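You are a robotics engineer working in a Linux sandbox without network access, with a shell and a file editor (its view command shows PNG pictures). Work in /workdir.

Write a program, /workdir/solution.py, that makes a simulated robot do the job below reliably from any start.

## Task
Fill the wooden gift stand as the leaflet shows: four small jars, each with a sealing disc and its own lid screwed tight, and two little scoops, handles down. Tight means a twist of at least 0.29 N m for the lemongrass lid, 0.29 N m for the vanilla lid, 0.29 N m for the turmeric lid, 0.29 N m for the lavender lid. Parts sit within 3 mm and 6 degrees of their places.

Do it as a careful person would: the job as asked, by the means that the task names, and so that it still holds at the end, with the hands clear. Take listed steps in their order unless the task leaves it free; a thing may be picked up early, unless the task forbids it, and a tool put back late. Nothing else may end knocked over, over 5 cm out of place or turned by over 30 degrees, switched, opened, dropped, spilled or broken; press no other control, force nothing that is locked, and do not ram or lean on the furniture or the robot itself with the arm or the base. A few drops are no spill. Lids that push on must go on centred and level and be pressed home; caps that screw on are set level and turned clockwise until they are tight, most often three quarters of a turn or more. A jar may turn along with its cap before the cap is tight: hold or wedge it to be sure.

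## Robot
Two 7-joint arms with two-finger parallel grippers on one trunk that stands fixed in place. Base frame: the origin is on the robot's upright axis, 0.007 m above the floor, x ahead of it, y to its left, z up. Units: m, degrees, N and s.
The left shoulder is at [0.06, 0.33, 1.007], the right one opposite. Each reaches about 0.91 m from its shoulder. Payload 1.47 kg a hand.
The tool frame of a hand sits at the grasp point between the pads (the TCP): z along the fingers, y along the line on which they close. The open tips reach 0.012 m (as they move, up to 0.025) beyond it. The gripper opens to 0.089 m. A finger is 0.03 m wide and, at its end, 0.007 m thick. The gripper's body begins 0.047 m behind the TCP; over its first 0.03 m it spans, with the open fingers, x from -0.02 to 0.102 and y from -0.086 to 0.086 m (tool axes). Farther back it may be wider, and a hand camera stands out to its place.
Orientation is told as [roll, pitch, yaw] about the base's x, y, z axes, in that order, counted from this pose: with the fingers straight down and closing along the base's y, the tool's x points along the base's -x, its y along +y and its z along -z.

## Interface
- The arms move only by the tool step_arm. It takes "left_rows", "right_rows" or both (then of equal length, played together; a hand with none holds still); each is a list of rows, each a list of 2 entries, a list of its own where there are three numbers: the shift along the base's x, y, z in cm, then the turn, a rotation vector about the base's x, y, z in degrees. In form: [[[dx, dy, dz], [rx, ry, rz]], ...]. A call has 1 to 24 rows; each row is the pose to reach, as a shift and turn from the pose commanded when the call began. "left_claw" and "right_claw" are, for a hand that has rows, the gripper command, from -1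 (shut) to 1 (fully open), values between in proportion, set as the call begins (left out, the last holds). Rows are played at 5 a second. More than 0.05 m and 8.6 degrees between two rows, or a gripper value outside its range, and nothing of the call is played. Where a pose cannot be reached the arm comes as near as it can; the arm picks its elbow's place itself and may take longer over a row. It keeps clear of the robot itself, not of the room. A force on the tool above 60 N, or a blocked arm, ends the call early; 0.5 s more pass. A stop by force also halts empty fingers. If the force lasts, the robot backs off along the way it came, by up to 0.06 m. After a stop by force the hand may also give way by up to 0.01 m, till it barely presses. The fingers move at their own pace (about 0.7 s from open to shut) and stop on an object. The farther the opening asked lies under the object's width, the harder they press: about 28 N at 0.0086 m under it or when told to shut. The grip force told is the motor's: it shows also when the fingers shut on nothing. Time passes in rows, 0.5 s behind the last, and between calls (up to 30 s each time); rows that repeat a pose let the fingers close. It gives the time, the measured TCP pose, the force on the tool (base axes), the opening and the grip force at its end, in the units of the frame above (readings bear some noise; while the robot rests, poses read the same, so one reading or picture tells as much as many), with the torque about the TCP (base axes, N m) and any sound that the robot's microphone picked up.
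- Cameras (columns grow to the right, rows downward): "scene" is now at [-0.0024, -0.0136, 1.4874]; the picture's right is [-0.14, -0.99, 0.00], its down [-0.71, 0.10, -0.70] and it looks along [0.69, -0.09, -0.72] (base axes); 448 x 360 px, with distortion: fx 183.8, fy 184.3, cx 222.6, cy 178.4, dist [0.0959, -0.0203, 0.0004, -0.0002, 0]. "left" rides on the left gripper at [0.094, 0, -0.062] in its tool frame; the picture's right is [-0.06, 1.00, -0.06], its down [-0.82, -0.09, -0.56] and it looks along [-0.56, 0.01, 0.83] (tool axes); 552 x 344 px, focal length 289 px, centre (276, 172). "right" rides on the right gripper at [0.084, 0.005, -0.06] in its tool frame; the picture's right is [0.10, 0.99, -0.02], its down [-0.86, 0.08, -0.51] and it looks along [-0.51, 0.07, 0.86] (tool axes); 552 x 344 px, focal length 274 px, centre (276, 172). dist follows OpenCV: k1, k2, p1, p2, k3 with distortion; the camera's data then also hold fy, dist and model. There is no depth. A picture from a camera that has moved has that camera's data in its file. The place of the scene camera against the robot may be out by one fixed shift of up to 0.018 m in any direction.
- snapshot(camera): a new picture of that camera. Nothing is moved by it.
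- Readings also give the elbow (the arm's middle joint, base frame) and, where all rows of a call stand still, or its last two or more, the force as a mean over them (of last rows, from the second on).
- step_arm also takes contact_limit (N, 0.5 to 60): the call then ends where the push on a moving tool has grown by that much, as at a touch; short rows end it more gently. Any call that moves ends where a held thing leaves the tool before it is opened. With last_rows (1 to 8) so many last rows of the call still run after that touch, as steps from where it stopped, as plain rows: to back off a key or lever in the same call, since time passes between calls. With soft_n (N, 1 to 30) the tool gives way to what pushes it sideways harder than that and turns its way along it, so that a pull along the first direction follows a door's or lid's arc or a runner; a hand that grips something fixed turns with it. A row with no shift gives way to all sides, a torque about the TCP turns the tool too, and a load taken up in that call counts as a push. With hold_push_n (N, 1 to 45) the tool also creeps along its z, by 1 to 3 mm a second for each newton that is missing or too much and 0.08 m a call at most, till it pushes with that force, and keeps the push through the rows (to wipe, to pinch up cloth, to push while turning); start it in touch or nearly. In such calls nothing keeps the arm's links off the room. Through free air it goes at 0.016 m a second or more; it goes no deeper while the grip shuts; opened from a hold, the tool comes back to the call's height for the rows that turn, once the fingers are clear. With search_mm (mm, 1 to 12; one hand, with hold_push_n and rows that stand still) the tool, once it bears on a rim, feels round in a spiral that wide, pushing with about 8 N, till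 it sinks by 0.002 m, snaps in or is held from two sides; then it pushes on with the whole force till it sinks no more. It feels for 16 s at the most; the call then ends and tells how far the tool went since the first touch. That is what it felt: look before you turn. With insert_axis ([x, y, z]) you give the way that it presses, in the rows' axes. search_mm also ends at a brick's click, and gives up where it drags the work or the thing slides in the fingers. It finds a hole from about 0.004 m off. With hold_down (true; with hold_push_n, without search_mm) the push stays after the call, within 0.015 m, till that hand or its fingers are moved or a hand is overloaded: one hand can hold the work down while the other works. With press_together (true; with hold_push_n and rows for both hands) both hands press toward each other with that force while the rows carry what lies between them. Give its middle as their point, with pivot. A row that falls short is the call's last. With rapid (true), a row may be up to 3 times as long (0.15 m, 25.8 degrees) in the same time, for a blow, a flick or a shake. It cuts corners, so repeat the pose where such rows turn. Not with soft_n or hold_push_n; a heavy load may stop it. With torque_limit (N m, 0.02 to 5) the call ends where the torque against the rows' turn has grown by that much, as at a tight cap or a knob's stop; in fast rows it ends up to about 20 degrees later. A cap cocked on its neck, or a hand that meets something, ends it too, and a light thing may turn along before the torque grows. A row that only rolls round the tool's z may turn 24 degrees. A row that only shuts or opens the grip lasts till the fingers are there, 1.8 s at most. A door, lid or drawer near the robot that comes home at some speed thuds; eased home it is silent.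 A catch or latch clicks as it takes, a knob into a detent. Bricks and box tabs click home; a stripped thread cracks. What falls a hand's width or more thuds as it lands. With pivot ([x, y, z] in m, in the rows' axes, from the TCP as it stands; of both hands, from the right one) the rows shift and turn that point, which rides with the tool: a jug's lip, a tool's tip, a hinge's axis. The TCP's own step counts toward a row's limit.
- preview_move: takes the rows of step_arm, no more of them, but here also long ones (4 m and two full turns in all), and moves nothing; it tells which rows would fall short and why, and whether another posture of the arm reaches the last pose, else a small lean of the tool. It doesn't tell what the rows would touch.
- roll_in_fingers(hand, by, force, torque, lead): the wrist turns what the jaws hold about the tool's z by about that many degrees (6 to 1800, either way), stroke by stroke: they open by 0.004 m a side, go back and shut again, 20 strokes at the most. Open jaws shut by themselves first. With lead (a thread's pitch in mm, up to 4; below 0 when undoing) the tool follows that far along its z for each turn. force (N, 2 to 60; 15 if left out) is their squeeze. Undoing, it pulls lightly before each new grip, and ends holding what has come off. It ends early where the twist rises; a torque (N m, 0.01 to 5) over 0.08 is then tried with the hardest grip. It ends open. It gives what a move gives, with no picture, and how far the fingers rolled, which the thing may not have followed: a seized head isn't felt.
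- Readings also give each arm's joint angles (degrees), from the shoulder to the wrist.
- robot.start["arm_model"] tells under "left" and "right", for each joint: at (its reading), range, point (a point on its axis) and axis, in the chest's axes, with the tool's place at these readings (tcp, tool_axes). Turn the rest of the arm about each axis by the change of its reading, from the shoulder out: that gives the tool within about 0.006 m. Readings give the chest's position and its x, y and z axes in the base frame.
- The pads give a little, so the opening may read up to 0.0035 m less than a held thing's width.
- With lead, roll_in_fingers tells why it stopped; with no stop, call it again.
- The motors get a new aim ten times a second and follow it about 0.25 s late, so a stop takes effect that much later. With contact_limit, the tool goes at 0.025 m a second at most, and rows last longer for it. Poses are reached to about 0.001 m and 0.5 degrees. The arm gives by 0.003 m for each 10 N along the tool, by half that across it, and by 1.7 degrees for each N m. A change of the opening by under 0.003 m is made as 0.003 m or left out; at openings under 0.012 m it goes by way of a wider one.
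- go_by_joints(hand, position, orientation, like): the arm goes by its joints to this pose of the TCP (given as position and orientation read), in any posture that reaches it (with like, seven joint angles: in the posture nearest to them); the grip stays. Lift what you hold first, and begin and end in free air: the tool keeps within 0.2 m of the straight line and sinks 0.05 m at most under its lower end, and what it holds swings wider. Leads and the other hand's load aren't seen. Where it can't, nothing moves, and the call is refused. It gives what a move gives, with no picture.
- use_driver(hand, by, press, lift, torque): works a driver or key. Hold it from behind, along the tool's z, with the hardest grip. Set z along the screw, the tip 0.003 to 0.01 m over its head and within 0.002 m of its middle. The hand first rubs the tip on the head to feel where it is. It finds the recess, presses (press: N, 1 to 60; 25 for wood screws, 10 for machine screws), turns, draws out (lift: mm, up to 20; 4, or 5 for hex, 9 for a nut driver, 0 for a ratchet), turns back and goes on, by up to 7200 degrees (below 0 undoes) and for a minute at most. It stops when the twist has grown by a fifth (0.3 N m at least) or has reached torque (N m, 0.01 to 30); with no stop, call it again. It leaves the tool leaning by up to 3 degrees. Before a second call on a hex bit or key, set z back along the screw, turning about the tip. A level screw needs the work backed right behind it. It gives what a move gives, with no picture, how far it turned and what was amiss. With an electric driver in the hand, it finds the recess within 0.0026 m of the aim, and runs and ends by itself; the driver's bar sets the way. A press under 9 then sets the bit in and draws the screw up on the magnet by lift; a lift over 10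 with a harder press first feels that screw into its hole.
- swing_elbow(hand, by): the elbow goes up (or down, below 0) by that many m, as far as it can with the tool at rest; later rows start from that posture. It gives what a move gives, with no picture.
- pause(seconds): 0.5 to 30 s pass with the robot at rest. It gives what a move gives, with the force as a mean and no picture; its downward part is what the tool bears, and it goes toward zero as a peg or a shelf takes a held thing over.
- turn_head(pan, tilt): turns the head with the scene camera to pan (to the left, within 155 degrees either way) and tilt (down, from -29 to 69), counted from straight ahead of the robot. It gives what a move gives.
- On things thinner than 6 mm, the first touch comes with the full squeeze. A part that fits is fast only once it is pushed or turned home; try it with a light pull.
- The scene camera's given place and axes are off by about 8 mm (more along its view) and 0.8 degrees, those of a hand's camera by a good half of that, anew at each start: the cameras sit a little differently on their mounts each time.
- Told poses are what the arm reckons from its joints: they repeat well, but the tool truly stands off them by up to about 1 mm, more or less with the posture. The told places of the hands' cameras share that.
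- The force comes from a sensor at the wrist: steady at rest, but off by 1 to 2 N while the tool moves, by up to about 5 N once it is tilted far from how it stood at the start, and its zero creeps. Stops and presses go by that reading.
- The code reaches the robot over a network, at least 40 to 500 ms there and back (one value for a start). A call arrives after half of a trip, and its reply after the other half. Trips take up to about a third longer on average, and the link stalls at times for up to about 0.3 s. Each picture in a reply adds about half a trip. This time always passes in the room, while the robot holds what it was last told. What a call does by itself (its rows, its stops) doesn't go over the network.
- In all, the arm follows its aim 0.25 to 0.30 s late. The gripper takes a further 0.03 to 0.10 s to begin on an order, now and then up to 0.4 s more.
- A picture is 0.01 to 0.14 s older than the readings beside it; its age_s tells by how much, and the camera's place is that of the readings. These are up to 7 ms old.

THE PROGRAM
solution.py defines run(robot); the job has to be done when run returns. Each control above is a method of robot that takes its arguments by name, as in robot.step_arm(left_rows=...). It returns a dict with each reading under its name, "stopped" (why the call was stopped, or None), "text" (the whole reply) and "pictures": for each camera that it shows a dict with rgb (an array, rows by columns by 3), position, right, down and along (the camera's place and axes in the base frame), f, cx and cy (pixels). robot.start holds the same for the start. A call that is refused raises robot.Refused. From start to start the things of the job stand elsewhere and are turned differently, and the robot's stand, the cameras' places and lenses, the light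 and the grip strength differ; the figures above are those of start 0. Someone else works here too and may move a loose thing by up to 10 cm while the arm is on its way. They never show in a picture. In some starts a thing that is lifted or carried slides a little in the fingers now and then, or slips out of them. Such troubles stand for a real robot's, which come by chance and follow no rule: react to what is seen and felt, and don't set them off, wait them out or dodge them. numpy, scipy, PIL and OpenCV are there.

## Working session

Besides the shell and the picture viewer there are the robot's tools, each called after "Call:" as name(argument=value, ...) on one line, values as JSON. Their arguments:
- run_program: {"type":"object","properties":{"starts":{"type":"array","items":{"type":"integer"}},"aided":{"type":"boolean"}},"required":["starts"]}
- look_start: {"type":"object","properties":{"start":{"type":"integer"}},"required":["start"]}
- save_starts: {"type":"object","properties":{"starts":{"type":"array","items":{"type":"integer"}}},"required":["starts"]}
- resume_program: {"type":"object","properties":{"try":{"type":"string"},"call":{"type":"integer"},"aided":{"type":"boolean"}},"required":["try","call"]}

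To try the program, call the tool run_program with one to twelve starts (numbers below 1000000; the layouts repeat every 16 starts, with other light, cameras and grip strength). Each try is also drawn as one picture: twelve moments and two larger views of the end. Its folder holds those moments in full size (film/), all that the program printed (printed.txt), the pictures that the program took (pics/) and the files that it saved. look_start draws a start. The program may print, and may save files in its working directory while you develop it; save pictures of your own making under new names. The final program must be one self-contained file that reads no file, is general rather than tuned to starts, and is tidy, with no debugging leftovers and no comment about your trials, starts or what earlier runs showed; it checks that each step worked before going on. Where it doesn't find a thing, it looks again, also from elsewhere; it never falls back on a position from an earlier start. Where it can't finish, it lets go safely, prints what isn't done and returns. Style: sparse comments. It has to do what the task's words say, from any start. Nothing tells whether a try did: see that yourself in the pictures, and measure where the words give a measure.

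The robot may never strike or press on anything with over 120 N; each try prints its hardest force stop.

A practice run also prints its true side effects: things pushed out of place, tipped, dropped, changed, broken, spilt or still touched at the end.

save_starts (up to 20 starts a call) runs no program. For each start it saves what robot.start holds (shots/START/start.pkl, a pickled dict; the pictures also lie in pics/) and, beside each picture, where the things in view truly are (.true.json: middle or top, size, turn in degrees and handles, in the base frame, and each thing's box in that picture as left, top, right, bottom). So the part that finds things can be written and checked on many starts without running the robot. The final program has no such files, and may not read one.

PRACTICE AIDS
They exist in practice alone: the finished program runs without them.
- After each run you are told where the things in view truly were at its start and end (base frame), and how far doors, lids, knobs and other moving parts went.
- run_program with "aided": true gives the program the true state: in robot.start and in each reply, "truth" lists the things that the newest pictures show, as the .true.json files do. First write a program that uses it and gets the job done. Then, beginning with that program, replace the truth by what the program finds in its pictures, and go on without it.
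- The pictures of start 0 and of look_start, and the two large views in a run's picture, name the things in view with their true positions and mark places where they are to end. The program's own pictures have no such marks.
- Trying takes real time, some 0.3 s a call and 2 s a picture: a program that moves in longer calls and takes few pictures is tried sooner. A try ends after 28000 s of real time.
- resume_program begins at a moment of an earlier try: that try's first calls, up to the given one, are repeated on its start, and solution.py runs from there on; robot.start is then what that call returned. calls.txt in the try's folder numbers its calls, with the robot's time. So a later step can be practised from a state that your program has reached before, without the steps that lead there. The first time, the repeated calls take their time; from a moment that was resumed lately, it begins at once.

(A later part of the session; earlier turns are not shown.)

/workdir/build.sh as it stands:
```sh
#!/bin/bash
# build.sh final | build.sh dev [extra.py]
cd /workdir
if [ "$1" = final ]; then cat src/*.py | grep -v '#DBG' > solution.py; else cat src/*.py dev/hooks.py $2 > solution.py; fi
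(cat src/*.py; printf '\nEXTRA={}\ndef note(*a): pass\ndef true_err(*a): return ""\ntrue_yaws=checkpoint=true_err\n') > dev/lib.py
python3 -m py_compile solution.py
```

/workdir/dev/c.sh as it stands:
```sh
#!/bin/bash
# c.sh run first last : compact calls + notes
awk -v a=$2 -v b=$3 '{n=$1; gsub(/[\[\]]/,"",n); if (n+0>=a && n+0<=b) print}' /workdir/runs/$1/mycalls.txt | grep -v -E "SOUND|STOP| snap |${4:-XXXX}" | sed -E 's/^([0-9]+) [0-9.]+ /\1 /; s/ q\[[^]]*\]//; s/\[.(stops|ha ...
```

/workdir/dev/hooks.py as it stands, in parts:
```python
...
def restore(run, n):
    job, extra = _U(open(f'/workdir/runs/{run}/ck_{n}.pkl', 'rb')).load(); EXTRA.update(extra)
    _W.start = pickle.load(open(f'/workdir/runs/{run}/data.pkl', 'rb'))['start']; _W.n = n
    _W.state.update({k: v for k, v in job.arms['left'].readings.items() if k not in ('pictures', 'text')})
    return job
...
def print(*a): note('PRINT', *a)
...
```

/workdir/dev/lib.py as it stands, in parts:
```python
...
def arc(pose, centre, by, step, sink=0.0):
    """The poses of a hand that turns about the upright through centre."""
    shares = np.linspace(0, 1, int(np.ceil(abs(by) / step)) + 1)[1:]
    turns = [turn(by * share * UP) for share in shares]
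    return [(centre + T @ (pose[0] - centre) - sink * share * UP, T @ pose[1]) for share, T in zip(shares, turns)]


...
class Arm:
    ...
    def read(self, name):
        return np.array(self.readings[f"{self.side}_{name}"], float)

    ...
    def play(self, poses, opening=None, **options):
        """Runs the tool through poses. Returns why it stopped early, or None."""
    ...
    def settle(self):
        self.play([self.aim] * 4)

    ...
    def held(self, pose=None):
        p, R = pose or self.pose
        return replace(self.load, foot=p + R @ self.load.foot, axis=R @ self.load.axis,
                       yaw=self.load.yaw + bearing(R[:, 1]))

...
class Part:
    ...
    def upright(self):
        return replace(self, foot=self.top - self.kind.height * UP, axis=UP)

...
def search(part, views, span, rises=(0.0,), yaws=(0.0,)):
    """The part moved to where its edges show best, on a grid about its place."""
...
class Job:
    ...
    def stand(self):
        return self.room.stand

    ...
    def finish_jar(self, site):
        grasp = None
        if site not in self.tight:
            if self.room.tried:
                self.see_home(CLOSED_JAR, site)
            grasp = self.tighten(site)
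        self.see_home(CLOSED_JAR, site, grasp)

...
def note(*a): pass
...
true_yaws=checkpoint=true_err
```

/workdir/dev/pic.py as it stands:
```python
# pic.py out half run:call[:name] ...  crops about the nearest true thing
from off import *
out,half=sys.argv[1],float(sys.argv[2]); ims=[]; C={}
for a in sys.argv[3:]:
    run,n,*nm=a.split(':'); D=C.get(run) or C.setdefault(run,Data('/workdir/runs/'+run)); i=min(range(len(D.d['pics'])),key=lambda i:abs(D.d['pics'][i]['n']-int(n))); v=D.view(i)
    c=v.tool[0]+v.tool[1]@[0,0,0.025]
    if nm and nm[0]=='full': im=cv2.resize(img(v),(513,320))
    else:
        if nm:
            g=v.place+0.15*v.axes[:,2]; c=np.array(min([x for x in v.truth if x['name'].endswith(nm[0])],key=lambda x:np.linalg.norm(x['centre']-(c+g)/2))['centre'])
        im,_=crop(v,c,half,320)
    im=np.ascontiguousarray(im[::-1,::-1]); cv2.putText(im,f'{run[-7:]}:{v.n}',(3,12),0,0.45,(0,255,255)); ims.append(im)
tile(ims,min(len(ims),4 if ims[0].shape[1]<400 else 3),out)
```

```bash
cd /workdir && sed -i 's#s/0\\.(\[0-9\])/.\\1/g#s/\\b0\\.([0-9])/.\\1/g#' dev/c.sh && cat dev/c.sh | tail -1 | cut -c150-330; cd dev && python3 pic.py ../tmp/a.png 0.045 020_start3:319:disc 020_start3:327:disc 020_start3:329:disc 020_start3:332:disc 020_start3:340:disc 020_start3:342:disc 020_start0:216:disc 020_start0:225:disc; cat off.py
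```

```text
}" | sed -E 's/^([0-9]+) [0-9.]+ /\1 /; s/ q\[[^]]*\]//; s/\[.(stops|hardest).*//; s/, / /g; s/\b0\.([0-9])/.\1/g; s/ +/ /g; s/\((left|right) hand\): the//; s/force on the tool chan
import pickle,sys,glob,importlib,numpy as np,cv2
sys.path.insert(0,'/workdir/dev')
from lib import *
import lib
np.set_printoptions(precision=4,suppress=True,linewidth=200)
class FakeRobot:
    def __init__(s,start): s.start=start
class Data:
        s.path=path; d=s.d=pickle.load(open(path+'/data.pkl','rb')); s.extra=d['extra'] or {}; s.tags=s.extra.get('tags')
        if 'stand' in s.extra: s.stand=Stand(*s.extra['stand'])
        s.truth=d['pics'][0]['truth']; s.known=d['known']
    def view(s,i):
        p=s.d['pics'][i]; a=Arm(FakeRobot(dict(s.d['start'],pictures={p['side']:p['pic']})),dict(p['state']),p['side']); a.camera_fix=s.extra.get(p['side'],np.zeros(6))
        v=View(a,dict(p['pic'],rgb=cv2.imdecode(p['pic']['rgb'],1))); v.i=i; v.n=p['n']; v.truth=p['truth']; return v
    def views(s,pref): return [s.view(i) for i,t in enumerate(s.tags) if t.startswith(pref)]
    def things(s,key): return [x for x in s.truth if key(x['name'])]
def foot(x): return np.array([*x['centre'][:2],x['foot_top_z'][0]])
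def img(v): return np.ascontiguousarray(np.clip(v.rgb,0,255).astype(np.uint8)[...,::-1])
def tile(ims,cols,out,sc=1):
    ims=[cv2.resize(i,None,fx=sc,fy=sc,interpolation=cv2.INTER_CUBIC if sc>1 else cv2.INTER_AREA) for i in ims]
    H=max(i.shape[0] for i in ims);W=max(i.shape[1] for i in ims)
    ims=[np.pad(i,((0,H-i.shape[0]),(0,W-i.shape[1]),(0,0))) for i in ims]
    while len(ims)%cols: ims.append(ims[0]*0)
    cv2.imwrite(out,np.vstack([np.hstack(ims[i:i+cols]) for i in range(0,len(ims),cols)]))
def crop(v,point,half,size,im=None):
    c=v.project(point); r=half*v.focal/np.linalg.norm(point-v.place); k=size/2/r
    M=np.array([[k,0,size/2-k*c[0]],[0,k,size/2-k*c[1]]])
    out=cv2.warpAffine(img(v) if im is None else im,M,(size,size),flags=cv2.INTER_CUBIC)
    return out,(lambda P: (v.project(P)@M[:,:2].T+M[:,2]))
def draw(im,pts,col,closed=True): cv2.polylines(im,[np.round(pts*16).astype(np.int32)],closed,col,1,cv2.LINE_AA,4)
RUNS=['runs/011_start4']+[f'runs/012_start{s}' for s in (0,2,3,5,6,7,9,10,11,12,13,14)]
```

View /workdir/tmp/a.png

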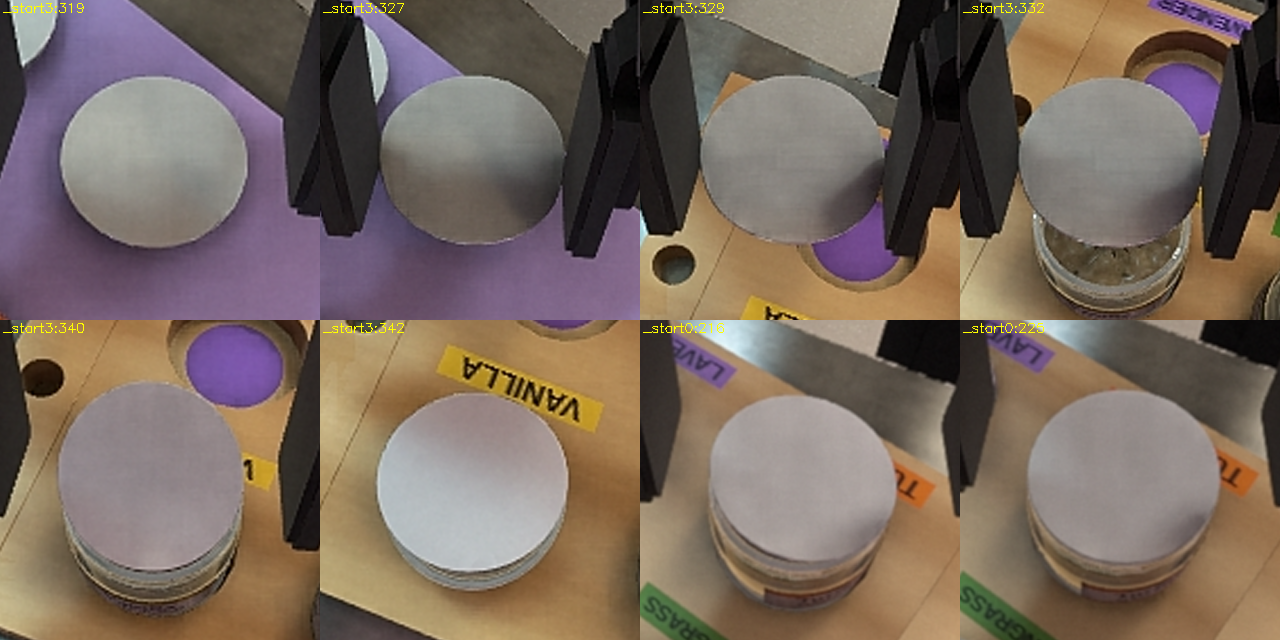

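```bash
cd /workdir && cat dev/discs.py; for r in runs/020_*; do awk '/== .* disc/{d=1} /== .* lid/{d=0} d' $r/log.txt | grep -E "plan disc|take disc|follow|under|eased|swirled|inspect" | awk -v r=${r#*start} '/plan/{printf "\n%s t%s y%s ", r, $5,$6; f=0} /take/{sub(/.*ERR/,"");sub(/ t[0-9]+ .*/,""); printf "take%s ",$0} /follow/{f++; if(f==1||f==3){match($0,/ \[[^]]*\]/); printf "f%s ", substr($0,RSTART+1,RLENGTH-1)}} /under/{sub(/.*ERR/,"");sub(/ t[0-9]+ .*/,""); printf "und%s ",$0} /eased|swirled|inspect/{printf "%s ", $(NF-1)}'; done | sed -E 's/ +/ /g; s/\[ /[/g; s/\b0\././g'; grep -n "^DISC" -A1 src_v2/a_core.py src_v1/a_core.py
```

```text
import sys,re
for run in sys.argv[1:]:
    print('##',run); row=None
    for l in open(run+'/mycalls.txt'):
        if '== ' in l:
            if row: print(re.sub(r' +',' ',row).replace('[ ','[').replace('0.','.')[:230])
            row=l.split()[0]+' ' if l.strip().endswith('disc') else None
        if row is None: continue
        m=re.search(r'\] (take|load|inspect) disc.*ERR (\[.*?\]) t(\d+)',l)
        if m: row+=f"{m[1][0]}{m[2]}{'t'+m[3] if m[3]!='0' else ''} "
        m=re.search(r'\] lower \[.*?\] (-?[\d.]+) ERR (\[.*?\]) t(\d+)',l)
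        if m: row+=f"LOW{float(m[1]):.1f}{m[2]}t{m[3]} "
        if 'left the tool' in l and 'STOP' in l: row+='! '
        m=re.search(r' w(0.04\d+)/([\d.]+)',l)
        if m and ' w' not in row: row+=f' w{1000*float(m[1]):.1f}/{m[2]} '

0 t15 y30 take [-.5 .5 .5] f[-.3 .6 -.4] und [.4 -.4 -.5] f[.1 .3 -.7] t8 t7 t10 t0 
0 t20 y40 take [.2 .4 .5] f[-2. -1. -.4] und [-.1 -.6 -.5] f[-1.8 -.4 .3] t15 t25 t24 t23 t20 t18 t16 t19 t20 t20 t19 
0 t20 y40 take [.2 .5 .5] f[-1. .1 -2.1] und [.6 .2 -.5] f[-.4 .5 -1.6] t7 t8 t0 
0 t20 y-10 take [.5 .8 .5] f[-.2 .3 -1.3] und [.4 -.8 -.5] f[. .3 -.6] t5 t6 t10 t0 
1 t20 y40 take [-.7 . -.8] f[-.1 .1 .1] und [-.1 -. -.8] f[. .1 .1] t0 t1 t0 
1 t20 y0 take [.3 -.1 -.8] f[-2.4 -. -.4] und [-. .5 -.8] f[-1.8 -.7 .3] t13 t13 t0 
1 t20 y0 take [.1 .4 -.8] f[-.6 .5 .1] und [.6 .2 -.8] f[-.2 -.3 .4] t0 t0 t0 
1 t20 y-10 take [-. . -.8] f[.2 .1 .6] und [.4 -.3 -.8] f[-.1 -.2 .3] t8 t1 t0 
10 t35 y30 take [-.2 .4 .1] f[-.6 .2 -1.8] und [-.2 .1 .1] f[-.3 .1 -1.1] t12 t12 t0 
10 t20 y30 take [-.6 -. .1] f[-.5 .2 -1.6] und [-.7 .3 .1] f[-.5 .4 -.8] t6 t5 t0 
10 t25 y-60 take [.3 .9 .1] f[-1.8 2.7 -1.3] und [.2 .7 .1] f[-2.9 -.7 -1.2] t12 t11 t0 
10 t20 y-20 take [-.4 .5 .1] f[.5 -.1 -.2] und [-.5 .4 .1] f[.2 .1 -.3] t0 t0 t0 
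15 t20 y30 take [.7 .8 -.9] f[.5 .2 -.9] und [.3 .2 .1] f[-.1 -. -.3] t1 t0 t0 
15 t20 y40 take [.7 .9 -.9] f[.1 -.2 -.9] und [.2 .9 .1] f[. .2 -.5] t5 t2 t0 
15 t20 y0 take [.7 .8 -.9] f[-. -.1 -.7] und [. .3 .1] f[.3 .1 -.6] t7 t7 t0 
15 t20 y-20 take [.5 .9 -.9] f[-2.1 .4 -.1] und [.4 .6 .1] f[-2.2 -.8 .1] t14 t11 t0 
3 t20 y40 take [1.2 .3 .1] f[.8 -.9 -1.6] und [1.1 .2 -.9] f[.6 -.9 -1.6] t9 t8 t0 
3 t30 y-30 take [.8 -1.9 .1] f[-1.2 -1.1 -2.2] und [1.9 .3 -.9] f[1.1 -1.6 -.6] t11 t9 t0 
3 t20 y40 take [1.4 .5 .1] f[-1.9 -3.3 -3. ] und [1.6 -.7 -.9] f[-2.5 -2.2 -1.8] t16 t15 t25 t33 t33 t26 t16 t21 t23 t22 t23 
4 t20 y40 take [.1 -.4 .1] f[-.2 -.4 -2.1] und [.1 -1.2 .1] f[-.1 . -2.2] t9 t9 t0 
4 t35 y50 take [. -.7 .1] f[. -.1 -2.1] und [.3 -1.1 .1] f[1. .9 -. ] t11 t11 t0 
4 t25 y40 take [-.3 -.8 .1] f[-.1 .2 -1.1] 
4 t20 y0 take [-.3 -.3 .1] f[-.4 -.1 -.9] und [.5 -.8 .1] f[-.2 .5 -.3] t0 t1 t0 
6 t30 y40 take [-.3 -.5 -1.1] f[-1. -.7 1.4] und [.5 .2 -1.1] f[.1 .2 .3] t0 t2 t0 
6 t30 y50 take [-.6 -.4 -1.1] f[.3 -.1 .1] und [.5 -.4 -1.1] f[-.1 .3 .3] t0 t2 t0 
6 t35 y-30 take [.1 -.5 -1.1] f[-1.4 .7 .3] und [.3 .5 -1.1] f[.1 .1 -.2] t4 t0 t0 
6 t20 y10 take [-.4 -.7 -1.1] f[-1.1 -.3 -1.7] und [-.1 -.3 -1.1] f[-.9 -.5 -.8] t8 t4 t0 
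9 t20 y20 take [-.5 .5 -.1] f[.3 .6 . ] und [-.4 .1 -.1] f[-. .8 .2] t3 t0 t0 
9 t20 y40 take [-1. -.2 -.1] f[-2.2 -1. .9] und [-.3 -.3 -.1] f[-.3 . 2.7] t0 t1 t0 
9 t20 y30 take [-.5 .3 -.1] f[.1 .5 .5] und [-.8 .3 -.1] f[. .7 1. ] t0 t0 t0 
9 t20 y0 take [-.7 .9 -.1] f[-2.9 .3 -1.1] und [-.9 .5 -.1] f[-.1 .3 .4] t0 t0 t0 src_v2/a_core.py:41:DISC = Kind("disc", 0.025, 0.0092, ((0.009, 0.0252),), (0.009, 0.019, 0.023), 0.78,
src_v2/a_core.py-42-            seat=0.0258, grasp=(0.002, 0.0065), opening=0.060, squeeze=0.049, landing=0.0045, entry=0.007)
```

```bash
cd /workdir && dev/c.sh 020_start0 440 466 "follow"; grep -E "^\[(4[6-9][0-9]|5[0-2][0-9])\] lower" runs/020_start0/log.txt | sed -E 's/ +/ /g' | head -8
```

```text
440 r [2 .348] [.5941 -.1292 .9902] [.1 20.1 -140.0] F[-1.2 .7 .9] T-.05 w0.0599/.0 aling disc [.593 -.13 .941] y-135 t0 
442 r [3 .348] [.5436 -.1644 1.0119] [.1 20.2 -140.0] F[-.9 1.3 .2] T-.06 w0.0599/.1 
[443] track .9841 [ .5 -.6 0. ] -.0000 ERR [ 1.1 -.1 -.5] t0 gift
[443] examine .7394 .6181 .7709 .7153 10
[443] speckle .0363
[443] inspect disc .6181 [ .4 -.2 1.8] .0000 ERR [ .3 -.8 1. ] t0 seal
[443] == turmeric lid
[443] plan lid turmeric right 20 -20 70 .0000 1.1000 clear 15.3000
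444 r [11] [.3602 -.4103 1.2173] [.1 5.2 -179.9] F[-1.0 .6 .1] T0.01 w0.0599/.1 
445 r [9 .506] [.5398 -.4729 .98] [-.1 19.9 159.9] F[-.6 .9 .9] T-.02 w0.0671/.1 
447 r [3] [.5951 -.4974 .9559] [-.1 19.9 159.9] F[-.9 .8 .8] T-.01 w0.0671/.1 rmeric lid [.596 -.497 .907] y14 t0 
[448] take lid 1.0000 .7014 .0000 ERR [ .2 -.5 .5] t0 turm
449 r [2] [.5949 -.4971 .9563] [-.1 19.9 160.0] F[-1.1 .9 .4] T-.01 w0.0671/.1 rmeric lid [.596 -.497 .907] y14 t0 
450 r [4 7] [.595 -.497 .9278] [-.1 19.9 160.0] F[-1.2 1.0 .5] T-.01 w0.0671/.1 rmeric lid [.596 -.497 .907] y14 t0 
451 r [2 -1.0] [.595 -.4971 .9282] [-.1 19.9 160.0] F[-.7 1.0 .7] T-.03 w0.0569/27.9 rmeric lid [.596 -.498 .907] y14 t0 
452 r [7] [.5949 -.4972 .9528] [-.1 19.9 159.9] F[-1.0 .7 .3] T0.0 w0.0569/28.0 rmeric lid [.596 -.498 .932] y14 t0 
[453] load lid ERR [.1 .4 .1] t0 turm
454 r [24] [.5026 -.0837 1.0126] [.1 20.1 -110.0] F[-.9 .7 .2] T-.04 w0.0569/27.8 rmeric lid [.503 -.083 .991] y104 t0 
[455] load lid ERR [ .1 .6 -.1] t0 turm
[455] track .8957 [-1.6 -.5 0. ] -.0000 ERR [-.5 -.7 -.5] t0 gift
[455] under 1.0000 [.9 .4] ERR [-.3 .2 37.3] t0 turm
456 r [4] [.5263 -.0309 .9918] [.1 20.2 -110.0] F[-1.0 .9 .2] T-.05 w0.0569/27.9 rmeric lid [.527 -.03 .971] y104 t0 
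[457] load lid ERR [-.2 .4 .1] t0 turm
458 r [2] [.5263 -.0307 .9916] [.2 19.6 -110.0] F[-.9 1.1 .1] T-.05 w0.0569/28.1 rmeric lid [.527 -.03 .97] y104 t0 
459 r [3 17] [.5265 -.0309 .9738] [.2 19.6 -110.0] F[-.6 .4 .8] T-.03 w0.0569/27.8 rmeric lid [.527 -.03 .953] y104 t0 row 12  TOUCH
[459] lower [0. 0.] 6.3000 ERR [-0. .1 0. ] t0 turm
460 r [2] [.5265 -.031 .978] [.2 19.7 -110.0] F[-1.1 .4 .2] T-.05 w0.0569/28.2 rmeric lid [.527 -.03 .957] y104 t0 
[461] load lid ERR [-0. .1 .2] t0 turm
462 r [2] [.5274 -.0313 .9777] [.1 20.1 -110.0] F[-.8 .6 .2] T-.04 w0.0569/27.7 rmeric lid [.528 -.03 .956] y104 t0 
463 r [3 10] [.5274 -.0315 .9737] [.1 20.1 -110.0] F[-1.2 .7 .9] T-.07 w0.0569/27.7 rmeric lid [.528 -.03 .953] y104 t0 row 4  TOUCH
[463] lower [1.1 0. ] 6.2000 ERR [-.1 -.2 -0. ] t0 turm
464 r [2] [.5274 -.0316 .9779] [.1 20.1 -110.0] F[-1.5 .6 .1] T-.07 w0.0569/27.6 rmeric lid [.528 -.031 .957] y104 t0 
[465] load lid ERR [-.1 .7 .2] t0 turm
466 r [2] [.5268 -.0296 .9776] [.1 20.1 -110.0] F[-1.7 .1 .1] T-.07 w0.0569/28.1 rmeric lid [.527 -.029 .956] y104 t0 
[463] lower [1.1 0. ] 6.2000 ERR [-0.1 -0.2 -0. ] t0 turm
[467] lower [0.6 1. ] 6.4000 ERR [-0.1 0.4 0.2] t0 turm
[471] lower [-0.5 1. ] 6.1000 ERR [-0.4 0.3 0.8] t1 turm
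[475] lower [-1.1 0. ] 4.6000 ERR [-0.1 0.5 0.4] t0 turm
[479] lower [-0.6 -1. ] 5.1000 ERR [ 0. 0.8 -0.1] t0 turm
[483] lower [ 0.5 -1. ] 6.2000 ERR [-0.3 0.2 -0. ] t0 turm
[487] lower [2.2 0. ] 6.1000 ERR [ 0. 1.2 -0.2] t0 turm
[491] lower [1.8 1.3] 6.4000 ERR [0.1 1. 0.2] t0 turm
```

```bash
cd /workdir/dev && cat > tr.py <<'E'
# tr.py run first last name... : true places of things at the pictures, when they change
import pickle,sys,numpy as np
d=pickle.load(open(f'/workdir/runs/{sys.argv[1]}/data.pkl','rb')); last={}
for p in d['pics']:
    if not int(sys.argv[2])<=p['n']<=int(sys.argv[3]): continue
    ref=[x for x in p['truth'] if sys.argv[4] in x['name']]
    if not ref: continue
    s=' | '.join(f"{x['name'][-4:]} {[round(1000*c) for c in x['centre']]} t{x['tilt']} y{x['yaw']:.0f}" for x in p['truth'] if np.hypot(*np.subtract(x['centre'],ref[0]['centre'])[:2])<.015)
    if s!=last: print(p['n'],s)
    last=s
E
python3 tr.py 020_start0 200 500 "turmeric jar" | head -30; python3 - <<'E'
import pickle
d=pickle.load(open('/workdir/runs/020_start0/data.pkl','rb'))
for k,v in d['known'].items():
    if k.endswith(('disc','turmeric lid','turmeric jar','scoop')): print(v)
E
python3 pic.py ../tmp/a.png 0.045 020_start0:227:disc 020_start0:455:disc 020_start0:457:disc 020_start0:461:disc 020_start0:441:disc 020_start0:443:disc 020_start6:310:disc 020_start9:360:disc
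```

```text
203  jar [525, -30, 922] t0 y-29
208 disc [526, -30, 972] t0 y170 |  jar [525, -30, 922] t0 y-29
216 disc [525, -30, 946] t10 y171 |  jar [525, -30, 922] t0 y-33
225 disc [526, -29, 941] t0 y170 |  jar [526, -29, 922] t0 y-34
251 disc [527, -29, 941] t0 y170 |  jar [527, -29, 922] t0 y-34
269 disc [526, -30, 941] t0 y170 |  jar [527, -29, 922] t0 y-34
314 disc [526, -30, 941] t0 y170 |  jar [526, -29, 922] t0 y-34
325 disc [526, -30, 941] t0 y170 |  jar [526, -30, 922] t0 y-34
441 disc [526, -30, 941] t0 y170 |  jar [527, -30, 922] t0 y-34
457 disc [526, -30, 941] t0 y170 |  jar [527, -30, 922] t0 y-34 |  lid [527, -30, 971] t0 y104
461 disc [526, -30, 941] t0 y170 |  jar [527, -30, 922] t0 y-34 |  lid [527, -30, 957] t0 y104
465 disc [526, -30, 941] t0 y170 |  jar [527, -30, 922] t0 y-34 |  lid [528, -31, 957] t0 y104
469 disc [526, -30, 941] t0 y170 |  jar [527, -30, 922] t0 y-34 |  lid [527, -29, 957] t0 y104
473 disc [526, -30, 941] t0 y170 |  jar [527, -30, 922] t0 y-34 |  lid [527, -29, 956] t1 y104
477 disc [526, -30, 941] t0 y169 |  jar [526, -30, 922] t0 y-34 |  lid [526, -30, 955] t0 y104
481 disc [526, -30, 941] t0 y169 |  jar [526, -30, 922] t0 y-34 |  lid [526, -31, 955] t0 y104
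485 disc [526, -30, 941] t0 y169 |  jar [526, -30, 922] t0 y-34 |  lid [527, -32, 956] t0 y103
489 disc [526, -30, 941] t0 y169 |  jar [526, -30, 922] t0 y-34 |  lid [529, -31, 956] t0 y102
493 disc [526, -30, 941] t0 y169 |  jar [526, -30, 922] t0 y-34 |  lid [528, -29, 957] t0 y102
497 disc [526, -30, 941] t0 y169 |  jar [526, -30, 922] t0 y-34 |  lid [527, -29, 956] t0 y102
{'name': 'sealing disc', 'centre': [0.595, -0.13, 0.941], 'size': [0.05, 0.05, 0.009], 'yaw': -180.0, 'tilt': 0, 'foot_top_z': [0.937, 0.946]}
{'name': 'small turmeric jar', 'centre': [0.528, -0.03, 0.922], 'size': [0.054, 0.054, 0.046], 'yaw': -80.0, 'tilt': 0, 'foot_top_z': [0.899, 0.945]}
{'name': 'little wooden scoop', 'centre': [0.541, -0.183, 0.932], 'size': [0.019, 0.019, 0.07], 'yaw': 164.0, 'tilt': 0, 'foot_top_z': [0.897, 0.967]}
{'name': 'turmeric lid', 'centre': [0.528, -0.03, 0.942], 'size': [0.057, 0.057, 0.013], 'yaw': 73.0, 'tilt': 0, 'foot_top_z': [0.936, 0.949]}
```

View /workdir/tmp/a.png

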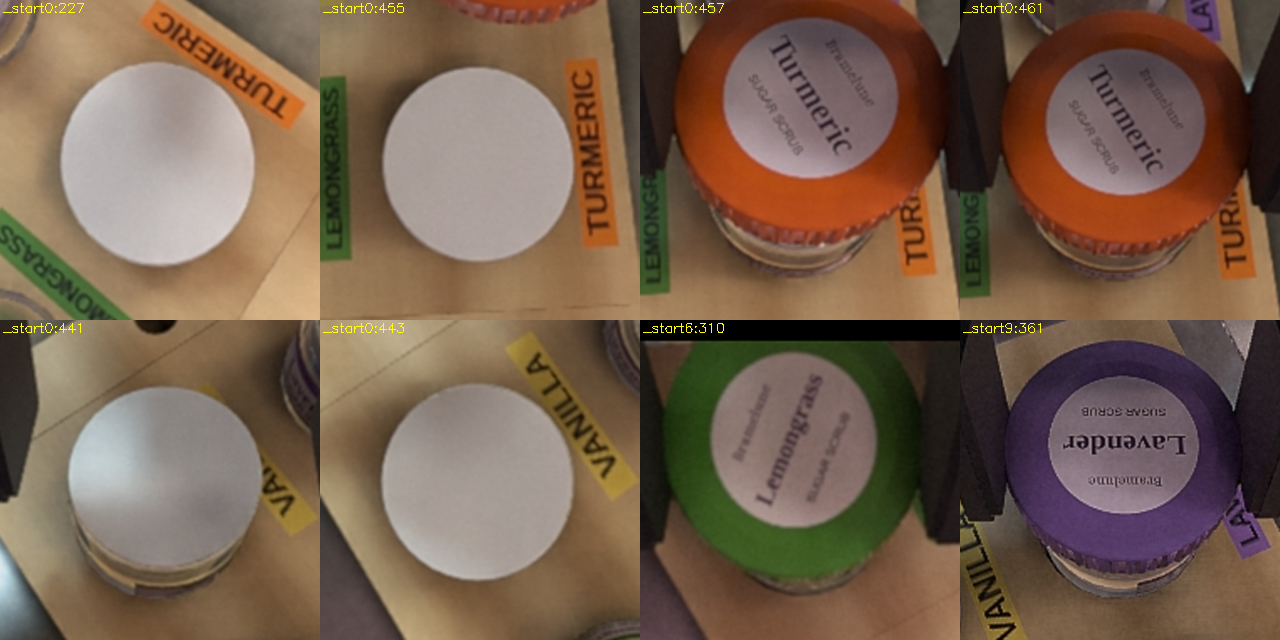

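```bash
cd /workdir && for r in runs/016_* runs/020_*; do awk '/== /{d=0} /== [a-z]* lid/{d=1} d' $r/log.txt | grep -E "plan lid|lower" | sed -E 's/\[ +/[/g; s/ +\]/]/g' | awk -v r=${r#*/0} 'BEGIN{printf "\n%s",r} /plan/{printf " |%s t%s y%s:", substr($5,1,1), $6,$8} /lower/{printf " %.1f",$5}'; done; echo; dev/c.sh 020_start0 652 665 follow
```

```text
16_start0 |r t20 y70: 4.5 6.2 6.5 6.1 4.9 6.3 6.3 6.2 6.2 6.2 6.3 6.1 5.1 6.5 6.4 6.4 6.2 |r t20 y60: 6.4 6.5 0.8 |r t20 y50: 0.6 |r t20 y60: 0.4 |r t20 y50: 0.8
16_start1 |r t20 y70: -0.1 |r t20 y60: 0.1 |r t20 y70: 0.3 |r t20 y60: 0.3
16_start10 |r t20 y50: 6.2 6.1 6.5 6.2 6.5 5.1 0.6 |r t20 y50: |r t20 y50: 0.4 |r t20 y40: 4.3 4.5 4.6 4.3 4.4 3.6 0.0 |r t20 y50: 4.8 5.9 5.8 5.8 5.9 0.1
16_start2 |r t20 y50: -0.5 |r t20 y50: 4.1 5.2 5.3 5.7 5.6 3.9 5.5 5.5 5.4 5.4 5.2 5.7 5.3 5.5 5.2 5.2 5.4 |r t20 y50: 4.3 5.4 -0.1 |r t20 y50: -0.5 |r t20 y50: -0.3
16_start4 |r t25 y70: 0.7 |l t20 y10: 0.6 |r t20 y70: 0.4 |r t30 y60: 5.0 5.0 5.0 4.2 0.2
16_start6 |r t20 y70: 0.3 |r t35 y70: |r t35 y70: 0.2
16_start8 |r t20 y80: 0.2 |r t20 y70: 0.2 |r t20 y70: 0.4 |r t20 y70: 0.0
16_start9 |r t20 y80: 5.2 6.5 6.3 0.4 |r t20 y70: 4.8 5.8 6.0 5.9 5.1 5.5 0.3 |r t20 y70: 0.0 |r t20 y70: 4.8 6.0 6.0 6.3 5.9 0.7
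20_start0 |r t20 y70: 6.3 6.2 6.4 6.1 4.6 5.1 6.2 6.1 6.4 6.3 6.4 6.1 6.4 6.0 6.2 6.2 6.4 |r t20 y70: 5.4 6.5 6.3 5.6 5.6 6.9 6.5 6.4 6.9 6.7 6.7 7.1 6.7 6.9 7.1 6.8 6.5 |r t20 y90: 0.8 |r t20 y60: 6.1 6.2 6.1 6.1 4.4 5.9 6.1 6.2 6.0 6.0 6.1 5.0 6.2 6.0 6.1 6.0 6.1 |r t20 y40: 6.6 6.5 6.3 5.3 5.2 6.7 6.6 6.5 6.7 6.4 6.3 5.2 6.2 6.6 6.5 6.3 6.5 |r t20 y40: 0.7 |r t20 y50: 0.3
20_start1 |r t20 y70: 4.8 5.8 5.7 5.2 -0.2 |r t20 y60: 0.1 |r t20 y70: 0.1 |r t20 y60: 0.1
20_start10 |r t20 y50: 0.4 |r t20 y50: 0.2 |r t20 y40: 0.1 |r t20 y50: 0.1
20_start15 |r t20 y60: -0.6 |r t20 y60: 4.1 5.2 -0.3 |r t20 y60: -0.2 |r t20 y50: -0.4
20_start3 |r t20 y60: 0.6 |r t35 y70: 6.2 6.3 6.6 5.2 0.8
20_start4 |r t25 y70: 0.3 |l t20 y10: 4.9 6.0 0.3 |r t20 y70: 0.6
20_start6 |r t20 y70: 0.4 |r t35 y70: 5.9 6.0 5.6 5.9 6.1 6.1 6.0 5.7 3.8 6.1 6.1 6.2 6.2 6.1 6.0 5.7 5.8 |r t30 y50: |l t35 y60: 1.2 |r t20 y70: 4.6 5.9 5.6 0.2 |r t25 y60: 0.1
20_start9 |r t20 y80: 0.6 |r t20 y70: 5.7 0.0 |r t20 y70: 4.3 4.3 5.6 5.7 5.6 5.6 4.5 5.5 5.5 5.4 5.6 5.7 5.8 5.6 5.8 5.3 5.6 |r t20 y0: -0.4 |r t20 y70: 5.7 -0.3
[652] take lid 1.0000 .6736 .0000 ERR [-0. .1 .5] t0 turm
653 r [2] [.594 -.4981 .9568] [.1 20.0 140.1] F[-.8 .6 .5] T0.02 w0.0668/.1 rmeric lid [.595 -.499 .907] y9 t0 
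654 r [4 7] [.5937 -.4977 .9276] [.2 20.0 140.1] F[-.4 .9 .6] T0.0 w0.0668/.1 rmeric lid [.595 -.499 .907] y9 t0 
655 r [2 -1.0] [.5937 -.4976 .9278] [.1 20.0 140.1] F[-.6 .9 .9] T0.0 w0.0569/27.7 rmeric lid [.595 -.499 .907] y9 t0 
656 r [7] [.5939 -.498 .9532] [.1 20.0 140.1] F[-.9 .9 .0] T0.0 w0.0569/28.3 rmeric lid [.595 -.499 .932] y9 t0 
[657] load lid ERR [ .3 -.2 .9] t0 turm
658 r [24] [.5212 -.0884 1.0119] [-.1 20.0 -90.3] F[-.9 .7 .2] T-.03 w0.0569/28.3 rmeric lid [.521 -.087 .991] y139 t0 
659 r [2] [.5212 -.0887 1.0119] [-.1 20.0 -90.4] F[-.9 .7 .2] T-.03 w0.0569/28.4 rmeric lid [.521 -.087 .991] y139 t0 
[660] load lid ERR [.2 .1 .6] t0 turm
[660] track .8403 [-.1 0. 0. ] .1000 ERR [-.6 -.3 -.5] t0 gift
[660] under .8611 [.2 .1] ERR [-.1 .2 37.3] t0 turm
661 r [4] [.5259 -.0312 .9918] [-.1 20.0 -89.8] F[-1.2 .6 .0] T-.05 w0.0569/28.4 rmeric lid [.526 -.03 .971] y139 t0 
[662] load lid ERR [-.2 .6 .5] t0 turm
663 r [2] [.5258 -.0315 .9918] [-.1 20.0 -89.9] F[-1.1 .8 .2] T-.04 w0.0569/27.8 rmeric lid [.526 -.03 .971] y139 t0 
664 r [3 17] [.5259 -.0318 .9679] [.0 20.0 -89.8] F[-.4 1.0 .3] T-.03 w0.0569/28.0 rmeric lid [.526 -.03 .947] y139 t0 row 15  TOUCH
[664] lower [0. 0.] .8000 ERR [-.1 0. .6] t0 turm
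665 r [16] [.5248 -.0293 .9666] [.0 20.4 179.9] F[-2.5 .0 9.8] T-.07 w0.0569/28.1 rmeric lid [.527 -.03 .946] y49 t0 
[665] stroke 320 [-2.5 0. 9.8] -.0683 ERR [-1.1 0. .6] t0 turm jar-36 lid49
```

```bash
cd /workdir && grep -n "==" runs/020_start10/log.txt | head -18 | tail -9; grep -A26 "== turmeric lid" runs/020_start10/log.txt | grep -v follow | sed -E 's/ +/ /g' | cut -c1-130;  dev/c.sh 020_start10 444 462 follow
```

```text
148:[255] == turmeric lid
168:[300] == lemongrass lid
188:[345] == lavender lid
208:[389] == vanilla lid
228:[434] == tightening the turmeric lid
279:[526] == tightening the turmeric lid
333:[631] == tightening the turmeric lid
345:[657] == tightening the lemongrass lid
369:[709] == tightening the lavender lid
[255] == turmeric lid
[255] plan lid turmeric right 20 -30 50 0.0000 1.1000 clear 16.7000
[260] take lid 1.0000 0.9410 9.1000 ERR [-0.8 1.8 4.7] t9 turm
[265] load lid ERR [-0.7 0.9 4.7] t9 turm
[268] load lid ERR [-0.5 -0.4 0. ] t1 turm
[268] track 0.8969 [ 0.2 -0.6 0. ] 0.0000 ERR [-0.5 0.2 0.1] t0 gift
[268] under 1.0000 [-0.1 1.2] ERR [-0.4 0.4 37.9] t0 turm
[270] load lid ERR [-0.1 0.5 -0.4] t1 turm
[272] lower [0. 0.] 0.4000 ERR [-0.1 0.3 -0.2] t1 turm
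[273] stroke 320 [-1.4 -1. 9.4] -0.0182 ERR [-1.1 0.3 -0.1] t1 turm jar120 lid34
[278] stroke 230 [-3. -0.9 13.2] -0.0364 ERR [-1.1 0.3 -0.1] t0 turm jar119 lid-55
[283] stroke 140 [-1.5 -0.6 15.1] -0.0286 ERR [-1.1 0.3 -0. ] t0 turm jar118 lid-145
[288] stroke 50 [-3.5 0. 14. ] -0.0240 ERR [-1.1 0.3 0. ] t0 turm jar118 lid124
[293] stroke 0 [-4.3 -0.7 15.7] 0.1756 ERR [-1.1 0.3 0.5] t0 turm jar82 lid75
[300] track 1.0000 [0.5 1.4 0. ] -0.1000 ERR [-0. 0.6 0.1] t0 gift
[300] examine 0.8697 0.9028 0.8946 0.9340 1
[300] inspect lid 0.9028 [-0.2 -0.6 0.2] 0.0000 ERR [ 0.1 0.1 -0.7] t0 turm
[300] == lemongrass lid
[300] plan lid lemongrass right 20 -50 50 0.0000 1.6000 clear 13.5000
[306] take lid 0.9861 0.9271 0.0000 ERR [-0.5 1. 0.1] t0 lemo
[311] load lid ERR [-0.2 0.1 -0.2] t0 lemo
[313] load lid ERR [ 0. -0. -0.3] t0 lemo
444 l [14] [.6303 -.0885 1.0271] [.0 45.0 109.7] F[.0 -.1 -1.7] T0.02 w0.0567/27.7 aling disc [.632 -.092 1.006] y149 t0 
[445] load closed jar ERR [-.1 .2 0. ] t0 turm
446 r [18 .573] [.6443 -.1661 .993] [.3 64.9 -79.8] F[1.0 .3 .9] T0.12 w0.0701/.1 vender lid [.623 -.177 .947] y-49 t0 
[447] load closed jar ERR [ .9 .1 -1. ] t0 turm
[447] elbows [ 1. 1. -0.] [ 0. 2. -0.]
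448 r [4 14] [.6353 -.1114 .98] [.2 64.9 -79.9] F[1.0 .4 .8] T0.12 w0.0701/.1 rmeric jar [.631 -.093 .987] y82 t0 
449 r [4] [.6353 -.1115 .9799] [.2 64.8 -79.9] F[1.0 .4 .9] T0.11 w0.0701/.0 rmeric jar [.631 -.093 .987] y82 t0 
450 r [2 -1.0] [.6351 -.1116 .9799] [.1 64.9 -80.0] F[.1 .1 .9] T0.13 w0.0539/27.6 rmeric jar [.632 -.093 .987] y82 t0 
[450] clasp .0539 -.0172 [ 1.2 -.1 -1.7] [-.1 .3 .2]
451 l [.6 5] [.6317 -.0884 1.0264] [-.1 45.0 100.7] F[-.2 .1 -1.2] T0.21 w0.0567/28.2 aling disc [.633 -.092 1.006] y147 t0 row 5  torque grew by the amount asked; t
452 l [4] [.6314 -.0884 1.0266] [-.2 44.9 101.3] F[-.4 .2 -.8] T-.04 w0.0567/28.3 aling disc [.632 -.092 1.006] y148 t0 
[452] twist 10.0000 -.1050 -.0382 [-.4 .2 -.8] jar81 lid66
453 l [.6 5] [.6319 -.0879 1.0269] [-.2 44.9 98.7] F[-.2 .7 -.2] T-.17 w0.0567/27.3 rmeric lid [.632 -.092 1.007] y64 t0 row 4  torque grew by the amount asked; the 
454 l [4] [.6322 -.0879 1.0268] [-.2 44.9 98.9] F[-.6 .0 -.3] T-.12 w0.0567/27.7 rmeric lid [.633 -.092 1.007] y64 t0 
[454] twist 20.0000 -.1690 -.1169 [-.6 0. -.3] jar80 lid64
455 l [2 .506] [.6323 -.0879 1.0274] [-.3 45.0 99.2] F[-.2 -.5 .4] T0.05 w0.0667/.2 rmeric lid [.633 -.092 1.007] y63 t0 
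456 l [6] [.6299 -.0885 1.0269] [.0 45.3 110.2] F[-.3 -.3 .5] T0.06 w0.0667/.1 rmeric lid [.633 -.092 1.007] y63 t0 
457 l [2 -1.0] [.6306 -.088 1.0272] [-.4 45.3 110.1] F[2.2 .9 .2] T0.01 w0.0564/27.4 rmeric lid [.632 -.092 1.007] y64 t0 
458 l [.6 5] [.6316 -.0888 1.0272] [-.4 45.2 107.7] F[1.3 1.2 .3] T-.24 w0.0564/27.1 rmeric lid [.633 -.093 1.007] y61 t0 row 3  torque grew by the amount asked; the
459 l [4] [.6319 -.0885 1.0273] [-.3 45.2 108.0] F[.2 .4 .1] T-.15 w0.0564/27.3 aling disc [.633 -.092 1.006] y145 t0 
[459] twist 10.0000 -.1923 -.1509 [.2 .4 .1] jar79 lid61
460 l [.6 5] [.6327 -.0882 1.0268] [-.2 45.3 105.7] F[-.1 .1 .7] T-.22 w0.0564/27.9 rmeric lid [.634 -.092 1.006] y59 t0 row 4  torque grew by the amount asked; the 
461 l [4] [.6328 -.0882 1.0269] [-.2 45.3 105.9] F[-.1 -.2 .4] T-.15 w0.0564/27.8 aling disc [.634 -.092 1.005] y144 t0 
[461] twist 20.0000 -.1563 -.1497 [-.1 -.2 .4] jar77 lid59
462 l [2 .506] [.6329 -.0882 1.0269] [-.2 45.3 105.9] F[-.2 -.3 .2] T0.04 w0.0663/.1 rmeric lid [.634 -.092 1.006] y59 t0 
```

```bash
cd /workdir && cat > dev/tw.py <<'E'
import sys,re
for run in sys.argv[1:]:
    row=''
    for l in open(run+'/log.txt'):
        w=l.split()
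        if w[1:2]==['twistplan']: row+=f"\n{run[-7:]} {w[2][0]}{w[3]} h{float(w[5]):.0f} c{w[6]}:"; n=0; r0=None
        if 'torque grew' in l and n<6: row+=' !'
        if w[1:2]==['twist']:
            n+=1; j=re.search(r'jar(-?\d+)',l); k=re.search(r'lid(-?\d+)',l); rel=''
            if j and k:
                r=(int(j[1])-int(k[1])); r0=r0 or (r,int(j[1])); rel=f'/{(r-r0[0]+180)%360-180}j{(r0[1]-int(j[1])+180)%360-180}'
            if n<=6: row+=f" {float(w[2]):.0f}:{float(w[3]):.2f}{rel}".replace(':0.',':.')
    print(row[1:])
E
python3 dev/tw.py runs/020_*; grep stroke runs/020_start10/log.txt | grep "stroke 0" | cut -c1-110
```

```text
_start0 r40 h45 c75: 10:.33/0j0 13:.34/3j0 16:.47/5j0
_start0 l40 h35 c70: 10:.37/0j0 12:.51/2j0
_start0 l45 h27 c65: 10:.32/0j0 13:.41/4j0 15:.47/5j0
_start1 l45 h60 c65: 10:.30/0j0 14:.41/3j1 16:.46/5j1
_start1 l45 h60 c65: 10:.28/0j0 14:.35/4j0 17:.41/7j0 19:.47/8j1
_start1 l45 h27 c65: 10:.33/0j0 13:.38/3j0 15:.42/5j0 17:.42/7j0 19:.48/7j1
_start1 l45 h27 c65: 10:.29/0j0 14:.41/4j0 16:.43/5j1 18:.46/7j1
start10 l45 h60 c65: ! 10:-0.10/0j0 ! 20:-0.17/1j1 ! 10:-0.19/3j2 ! 20:-0.16/3j4 ! 10:-0.18/3j5 ! 20:-0.25/4j6
start10 r40 h60 c70: ! 10:-0.03/0j0 ! 20:.00/1j1 ! 10:-0.03/1j2 ! 20:.01/1j3 ! 10:-0.03/1j4 ! 20:.01/2j5
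start10 l40 h80 c70: 10:.31/0j0 14:.35/4j0 16:.44/5j1 18:.49/7j1
start10 l40 h35 c70: 10:.36/0j0 12:.38/3j0 14:.39/4j1 16:.45/5j1
start10 l40 h45 c75: 10:.43/0j0 12:.46/2j0
start15 r40 h45 c75: 10:.37/0j0 12:.39/2j0 14:.40/4j0 16:.42/6j0 18:.53/8j0
start15 l45 h60 c65: 10:.42/0j0 12:.47/1j1
start15 l45 h27 c65: 10:.37/0j0 12:.40/2j0 14:.52/4j0
start15 l45 h27 c65: 10:.40/0j0 12:.41/2j0 14:.44/4j0 16:.51/5j1
_start3 l45 h27 c65: 10:.33/0j0 13:.42/1j1 15:.39/3j1 17:.49/5j1
_start3 l45 h60 c65: 10:.33/0j0 13:.43/3j0 15:.38/5j0 17:.49/7j0
_start4 l45 h60 c65: 10:.30/0j0 14:.38/3j0 16:.44/5j0 18:.47/7j0
_start4 l40 h80 c75: 10:.26/0j0 15:.36/5j0 17:.42/7j0 19:.44/9j0 21:.38/10j1 23:.51/12j1
_start4 l40 h35 c70: 10:.29/0j0 14:.40/4j0 16:.41/6j0 18:.49/7j0
_start6 l40 h45 c75: 10:.25/0j0 15:.41/5j0 17:.46/6j1
_start6 l45 h60 c65: 10:.28/0j0 14:.42/3j1 16:.45/5j1 18:.52/7j1
_start6 l45 h27 c65: 10:.30/0j0 14:.41/4j0 16:.45/6j0 18:.46/8j0
_start6 l40 h35 c70: 10:.30/0j0 14:.38/3j0 16:.39/5j0 18:.46/7j0
_start9 l40 h45 c75: ! 10:.03/0j0 ! 20:-0.35/1j1 ! 10:-0.18/2j3 ! 20:-0.11/2j4 ! 10:-0.11/3j5 ! 20:-0.22/4j6
_start9 l45 h60 c65: 10:.30/0j0 14:.38/3j0 16:.41/5j0 18:.43/7j0 20:.52/8j1
_start9 l40 h35 c70: 10:.32/0j0 13:.42/3j0 15:.50/5j0
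_start9 l40 h35 c70: 10:.35/0j0 12:.43/3j0 14:.45/5j0 16:.49/6j1
[293] stroke 0 [-4.3 -0.7 15.7] 0.1756 ERR [-1.1  0.3  0.5] t0 turm jar82 lid75
[338] stroke 0 [-3.2 -0.9 15.3] 0.0748 ERR [-1.1 -0.   0.3] t0 lemo jar-167 lid30
[382] stroke 0 [-3.1 -0.7 15.1] 0.0934 ERR [-1.8  0.2 -0.8] t0 lave jar-163 lid-49
[427] stroke 0 [-3.4 -1.  14.7] 0.1661 ERR [-1.2  0.5  0.2] t0 vani jar83 lid-131
```

```bash
cd /workdir && grep -A22 "== turmeric lid" runs/020_start9/log.txt | grep -E "take|lower|stroke|inspect" | sed -E 's/ +/ /g' | cut -c1-130;  dev/c.sh 020_start9 554 558 follow; cat > tmp/x1.py <<'E'

def dev_run(robot):
    job = restore('020_start10', 434)
    def twist(self, grasp, holder, zero):
        arm, jar = grasp.arm, grasp.arm.held().upright(); turned = 0
        while turned < 24:
            arm.play(arc(arm.aim, jar.foot, -1.5, 1.5)); turned += 1.5
            f0 = (arm.twist(jar.foot) - holder.twist(jar.foot) - zero) / 2
            arm.settle()
            felt = (arm.twist(jar.foot) - holder.twist(jar.foot) - zero) / 2
            note("twist", turned, f0, felt, arm.read("orientation"), holder.read("orientation"), true_yaws(jar.foot))
            if felt > 0.6: break
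        return replace(grasp, yaw=grasp.yaw - turned)
    Job.twist = twist
    job.finish_jar(job.stand.sites['turmeric'])
E
./build.sh dev tmp/x1.py
```

```text
[253] take lid 0.9653 0.9097 10.2000 ERR [-1.5 1.2 6.5] t10 turm
[265] lower [0. 0.] 0.6000 ERR [-0.2 -0.3 0.8] t0 turm
[266] stroke 320 [-2.1 -2.3 9.1] -0.0021 ERR [-0.2 -1.3 0.8] t0 turm jar-55 lid-106
[271] stroke 230 [-3.1 -1.8 14.1] -0.0139 ERR [-1.2 -1.3 0.9] t0 turm jar-56 lid164
[276] stroke 140 [-1.8 -3.6 15.5] 0.0040 ERR [-1.2 -0.3 0.9] t0 turm jar-57 lid74
[281] stroke 50 [-2.5 -3.5 15.6] -0.0054 ERR [-1.2 -0.3 1. ] t0 turm jar-57 lid-16
[286] stroke 0 [-1.9 -3. 15. ] 0.1353 ERR [-1.2 -1.3 0.5] t0 turm jar-101 lid-66
[293] inspect lid 0.9201 [ 0. -0.6 0.8] 0.0000 ERR [-0.8 -0.1 0.6] t0 turm
[299] take lid 1.0000 0.8194 0.0000 ERR [-1.1 0.2 -0.1] t0 lemo
554 r [2 -1.0] [.4484 .0672 .9594] [-1.3 74.9 -171.2] F[.3 -1.9 -.1] T-.11 w0.0541/27.6 rmeric jar [.467 .071 .97] y-101 t0 
[554] clasp .0541 .0488 [ 0. 1.9 -2.2] [-.8 -.4 .1]
555 l [.6 5] [.469 .0744 1.0113] [-.1 39.8 60.3] F[.6 .6 -2.0] T0.18 w0.0568/27.8 rmeric lid [.467 .07 .991] y-76 t0 row 5  torque grew by the amount asked; the comm
556 l [4] [.4693 .0742 1.0109] [-.1 39.8 60.5] F[.4 .4 -1.0] T0.05 w0.0568/27.9 rmeric lid [.467 .07 .991] y-75 t0 
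[556] twist 10.0000 .0318 .0497 [ .4 .4 -1. ] jar-102 lid-75
557 l [.6 5] [.4696 .0742 1.011] [-.1 39.9 58.0] F[.4 -.8 -1.5] T-.14 w0.0568/27.7 rmeric lid [.467 .07 .991] y-78 t0 row 3  torque grew by the amount asked; the com
558 l [4] [.4694 .0744 1.011] [-.1 39.9 58.4] F[.0 .5 -1.2] T-.33 w0.0568/27.9 rmeric lid [.467 .071 .991] y-77 t0 
[558] twist 20.0000 -.3475 -.3289 [ 0. .5 -1.2] jar-103 lid-77
```

Call:
resume_program(try="020_start10", call=434, aided=true)

```text
start 10: the program ran to its end; ended at 990 s after 55 calls; force stops 0; side effects: none; picture: runs/021_start10/film.png
truly, at the start (base frame, m): gift stand middle [0.667, -0.141, 0.906], turned -95.0 degrees; small lemongrass jar middle [0.604, 0.134, 0.928], turned -151.0 degrees; sealing disc middle [0.585, -0.31, 0.91], turned 173.0 degrees; small vanilla jar middle [0.611, 0.214, 0.928], turned -157.0 degrees; sealing disc middle [0.577, -0.374, 0.91], turned 173.0 degrees; small turmeric jar middle [0.715, 0.106, 0.928], turned 103.0 degrees; sealing disc middle [0.568, -0.439, 0.91], turned 173.0 degrees; small lavender jar middle [0.731, 0.186, 0.928], turned -41.0 degrees; sealing disc middle [0.56, -0.503, 0.91], turned 173.0 degrees; little wooden scoop middle [0.645, 0.039, 0.94], turned 114.0 degrees; little wooden scoop middle [0.708, 0.047, 0.94], turned -98.0 degrees; lemongrass lid middle [0.655, -0.385, 0.912], turned -21.0 degrees; vanilla lid middle [0.653, -0.314, 0.912], turned -122.0 degrees; turmeric lid middle [0.68, -0.558, 0.908], turned 44.0 degrees; lavender lid middle [0.642, -0.467, 0.912], turned -50.0 degrees; jar leaflet middle [0.707, 0.472, 1.03], turned -96.0 degrees
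truly, at the end (base frame, m): gift stand middle [0.67, -0.139, 0.906], turned -95.0 degrees; small lemongrass jar middle [0.716, -0.1, 0.926], turned -167.0 degrees; small vanilla jar middle [0.708, -0.184, 0.926], turned 83.0 degrees; small turmeric jar middle [0.631, -0.093, 0.926], turned 81.0 degrees; small lavender jar middle [0.623, -0.177, 0.926], turned -163.0 degrees; little wooden scoop middle [0.645, 0.039, 0.94], turned 114.0 degrees; lemongrass lid middle [0.716, -0.1, 0.947], turned 30.0 degrees; vanilla lid middle [0.708, -0.184, 0.947], turned -131.0 degrees; turmeric lid middle [0.631, -0.093, 0.947], turned 56.0 degrees; lavender lid middle [0.623, -0.177, 0.947], turned -49.0 degrees; jar board middle [0.679, 0.135, 0.905], turned -98.0 degrees; power key middle [0.911, -0.076, 0.961], slid to -0.0 (shut 0.0, open 0.002); tare key middle [0.916, -0.03, 0.961], slid to -0.0 (shut 0.0, open 0.002); scale middle [1.013, -0.005, 0.947], turned -96.0 degrees; lid board middle [0.611, -0.412, 0.901], turned -97.0 degrees
truly, parts that move: power key slides from 0 (shut) to 2 (open) mm: -0 at the start, -0 to -0 on the way, -0 at the end; tare key slides from 0 (shut) to 2 (open) mm: -0 at the start, -0 to -0 on the way, -0 at the end
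```

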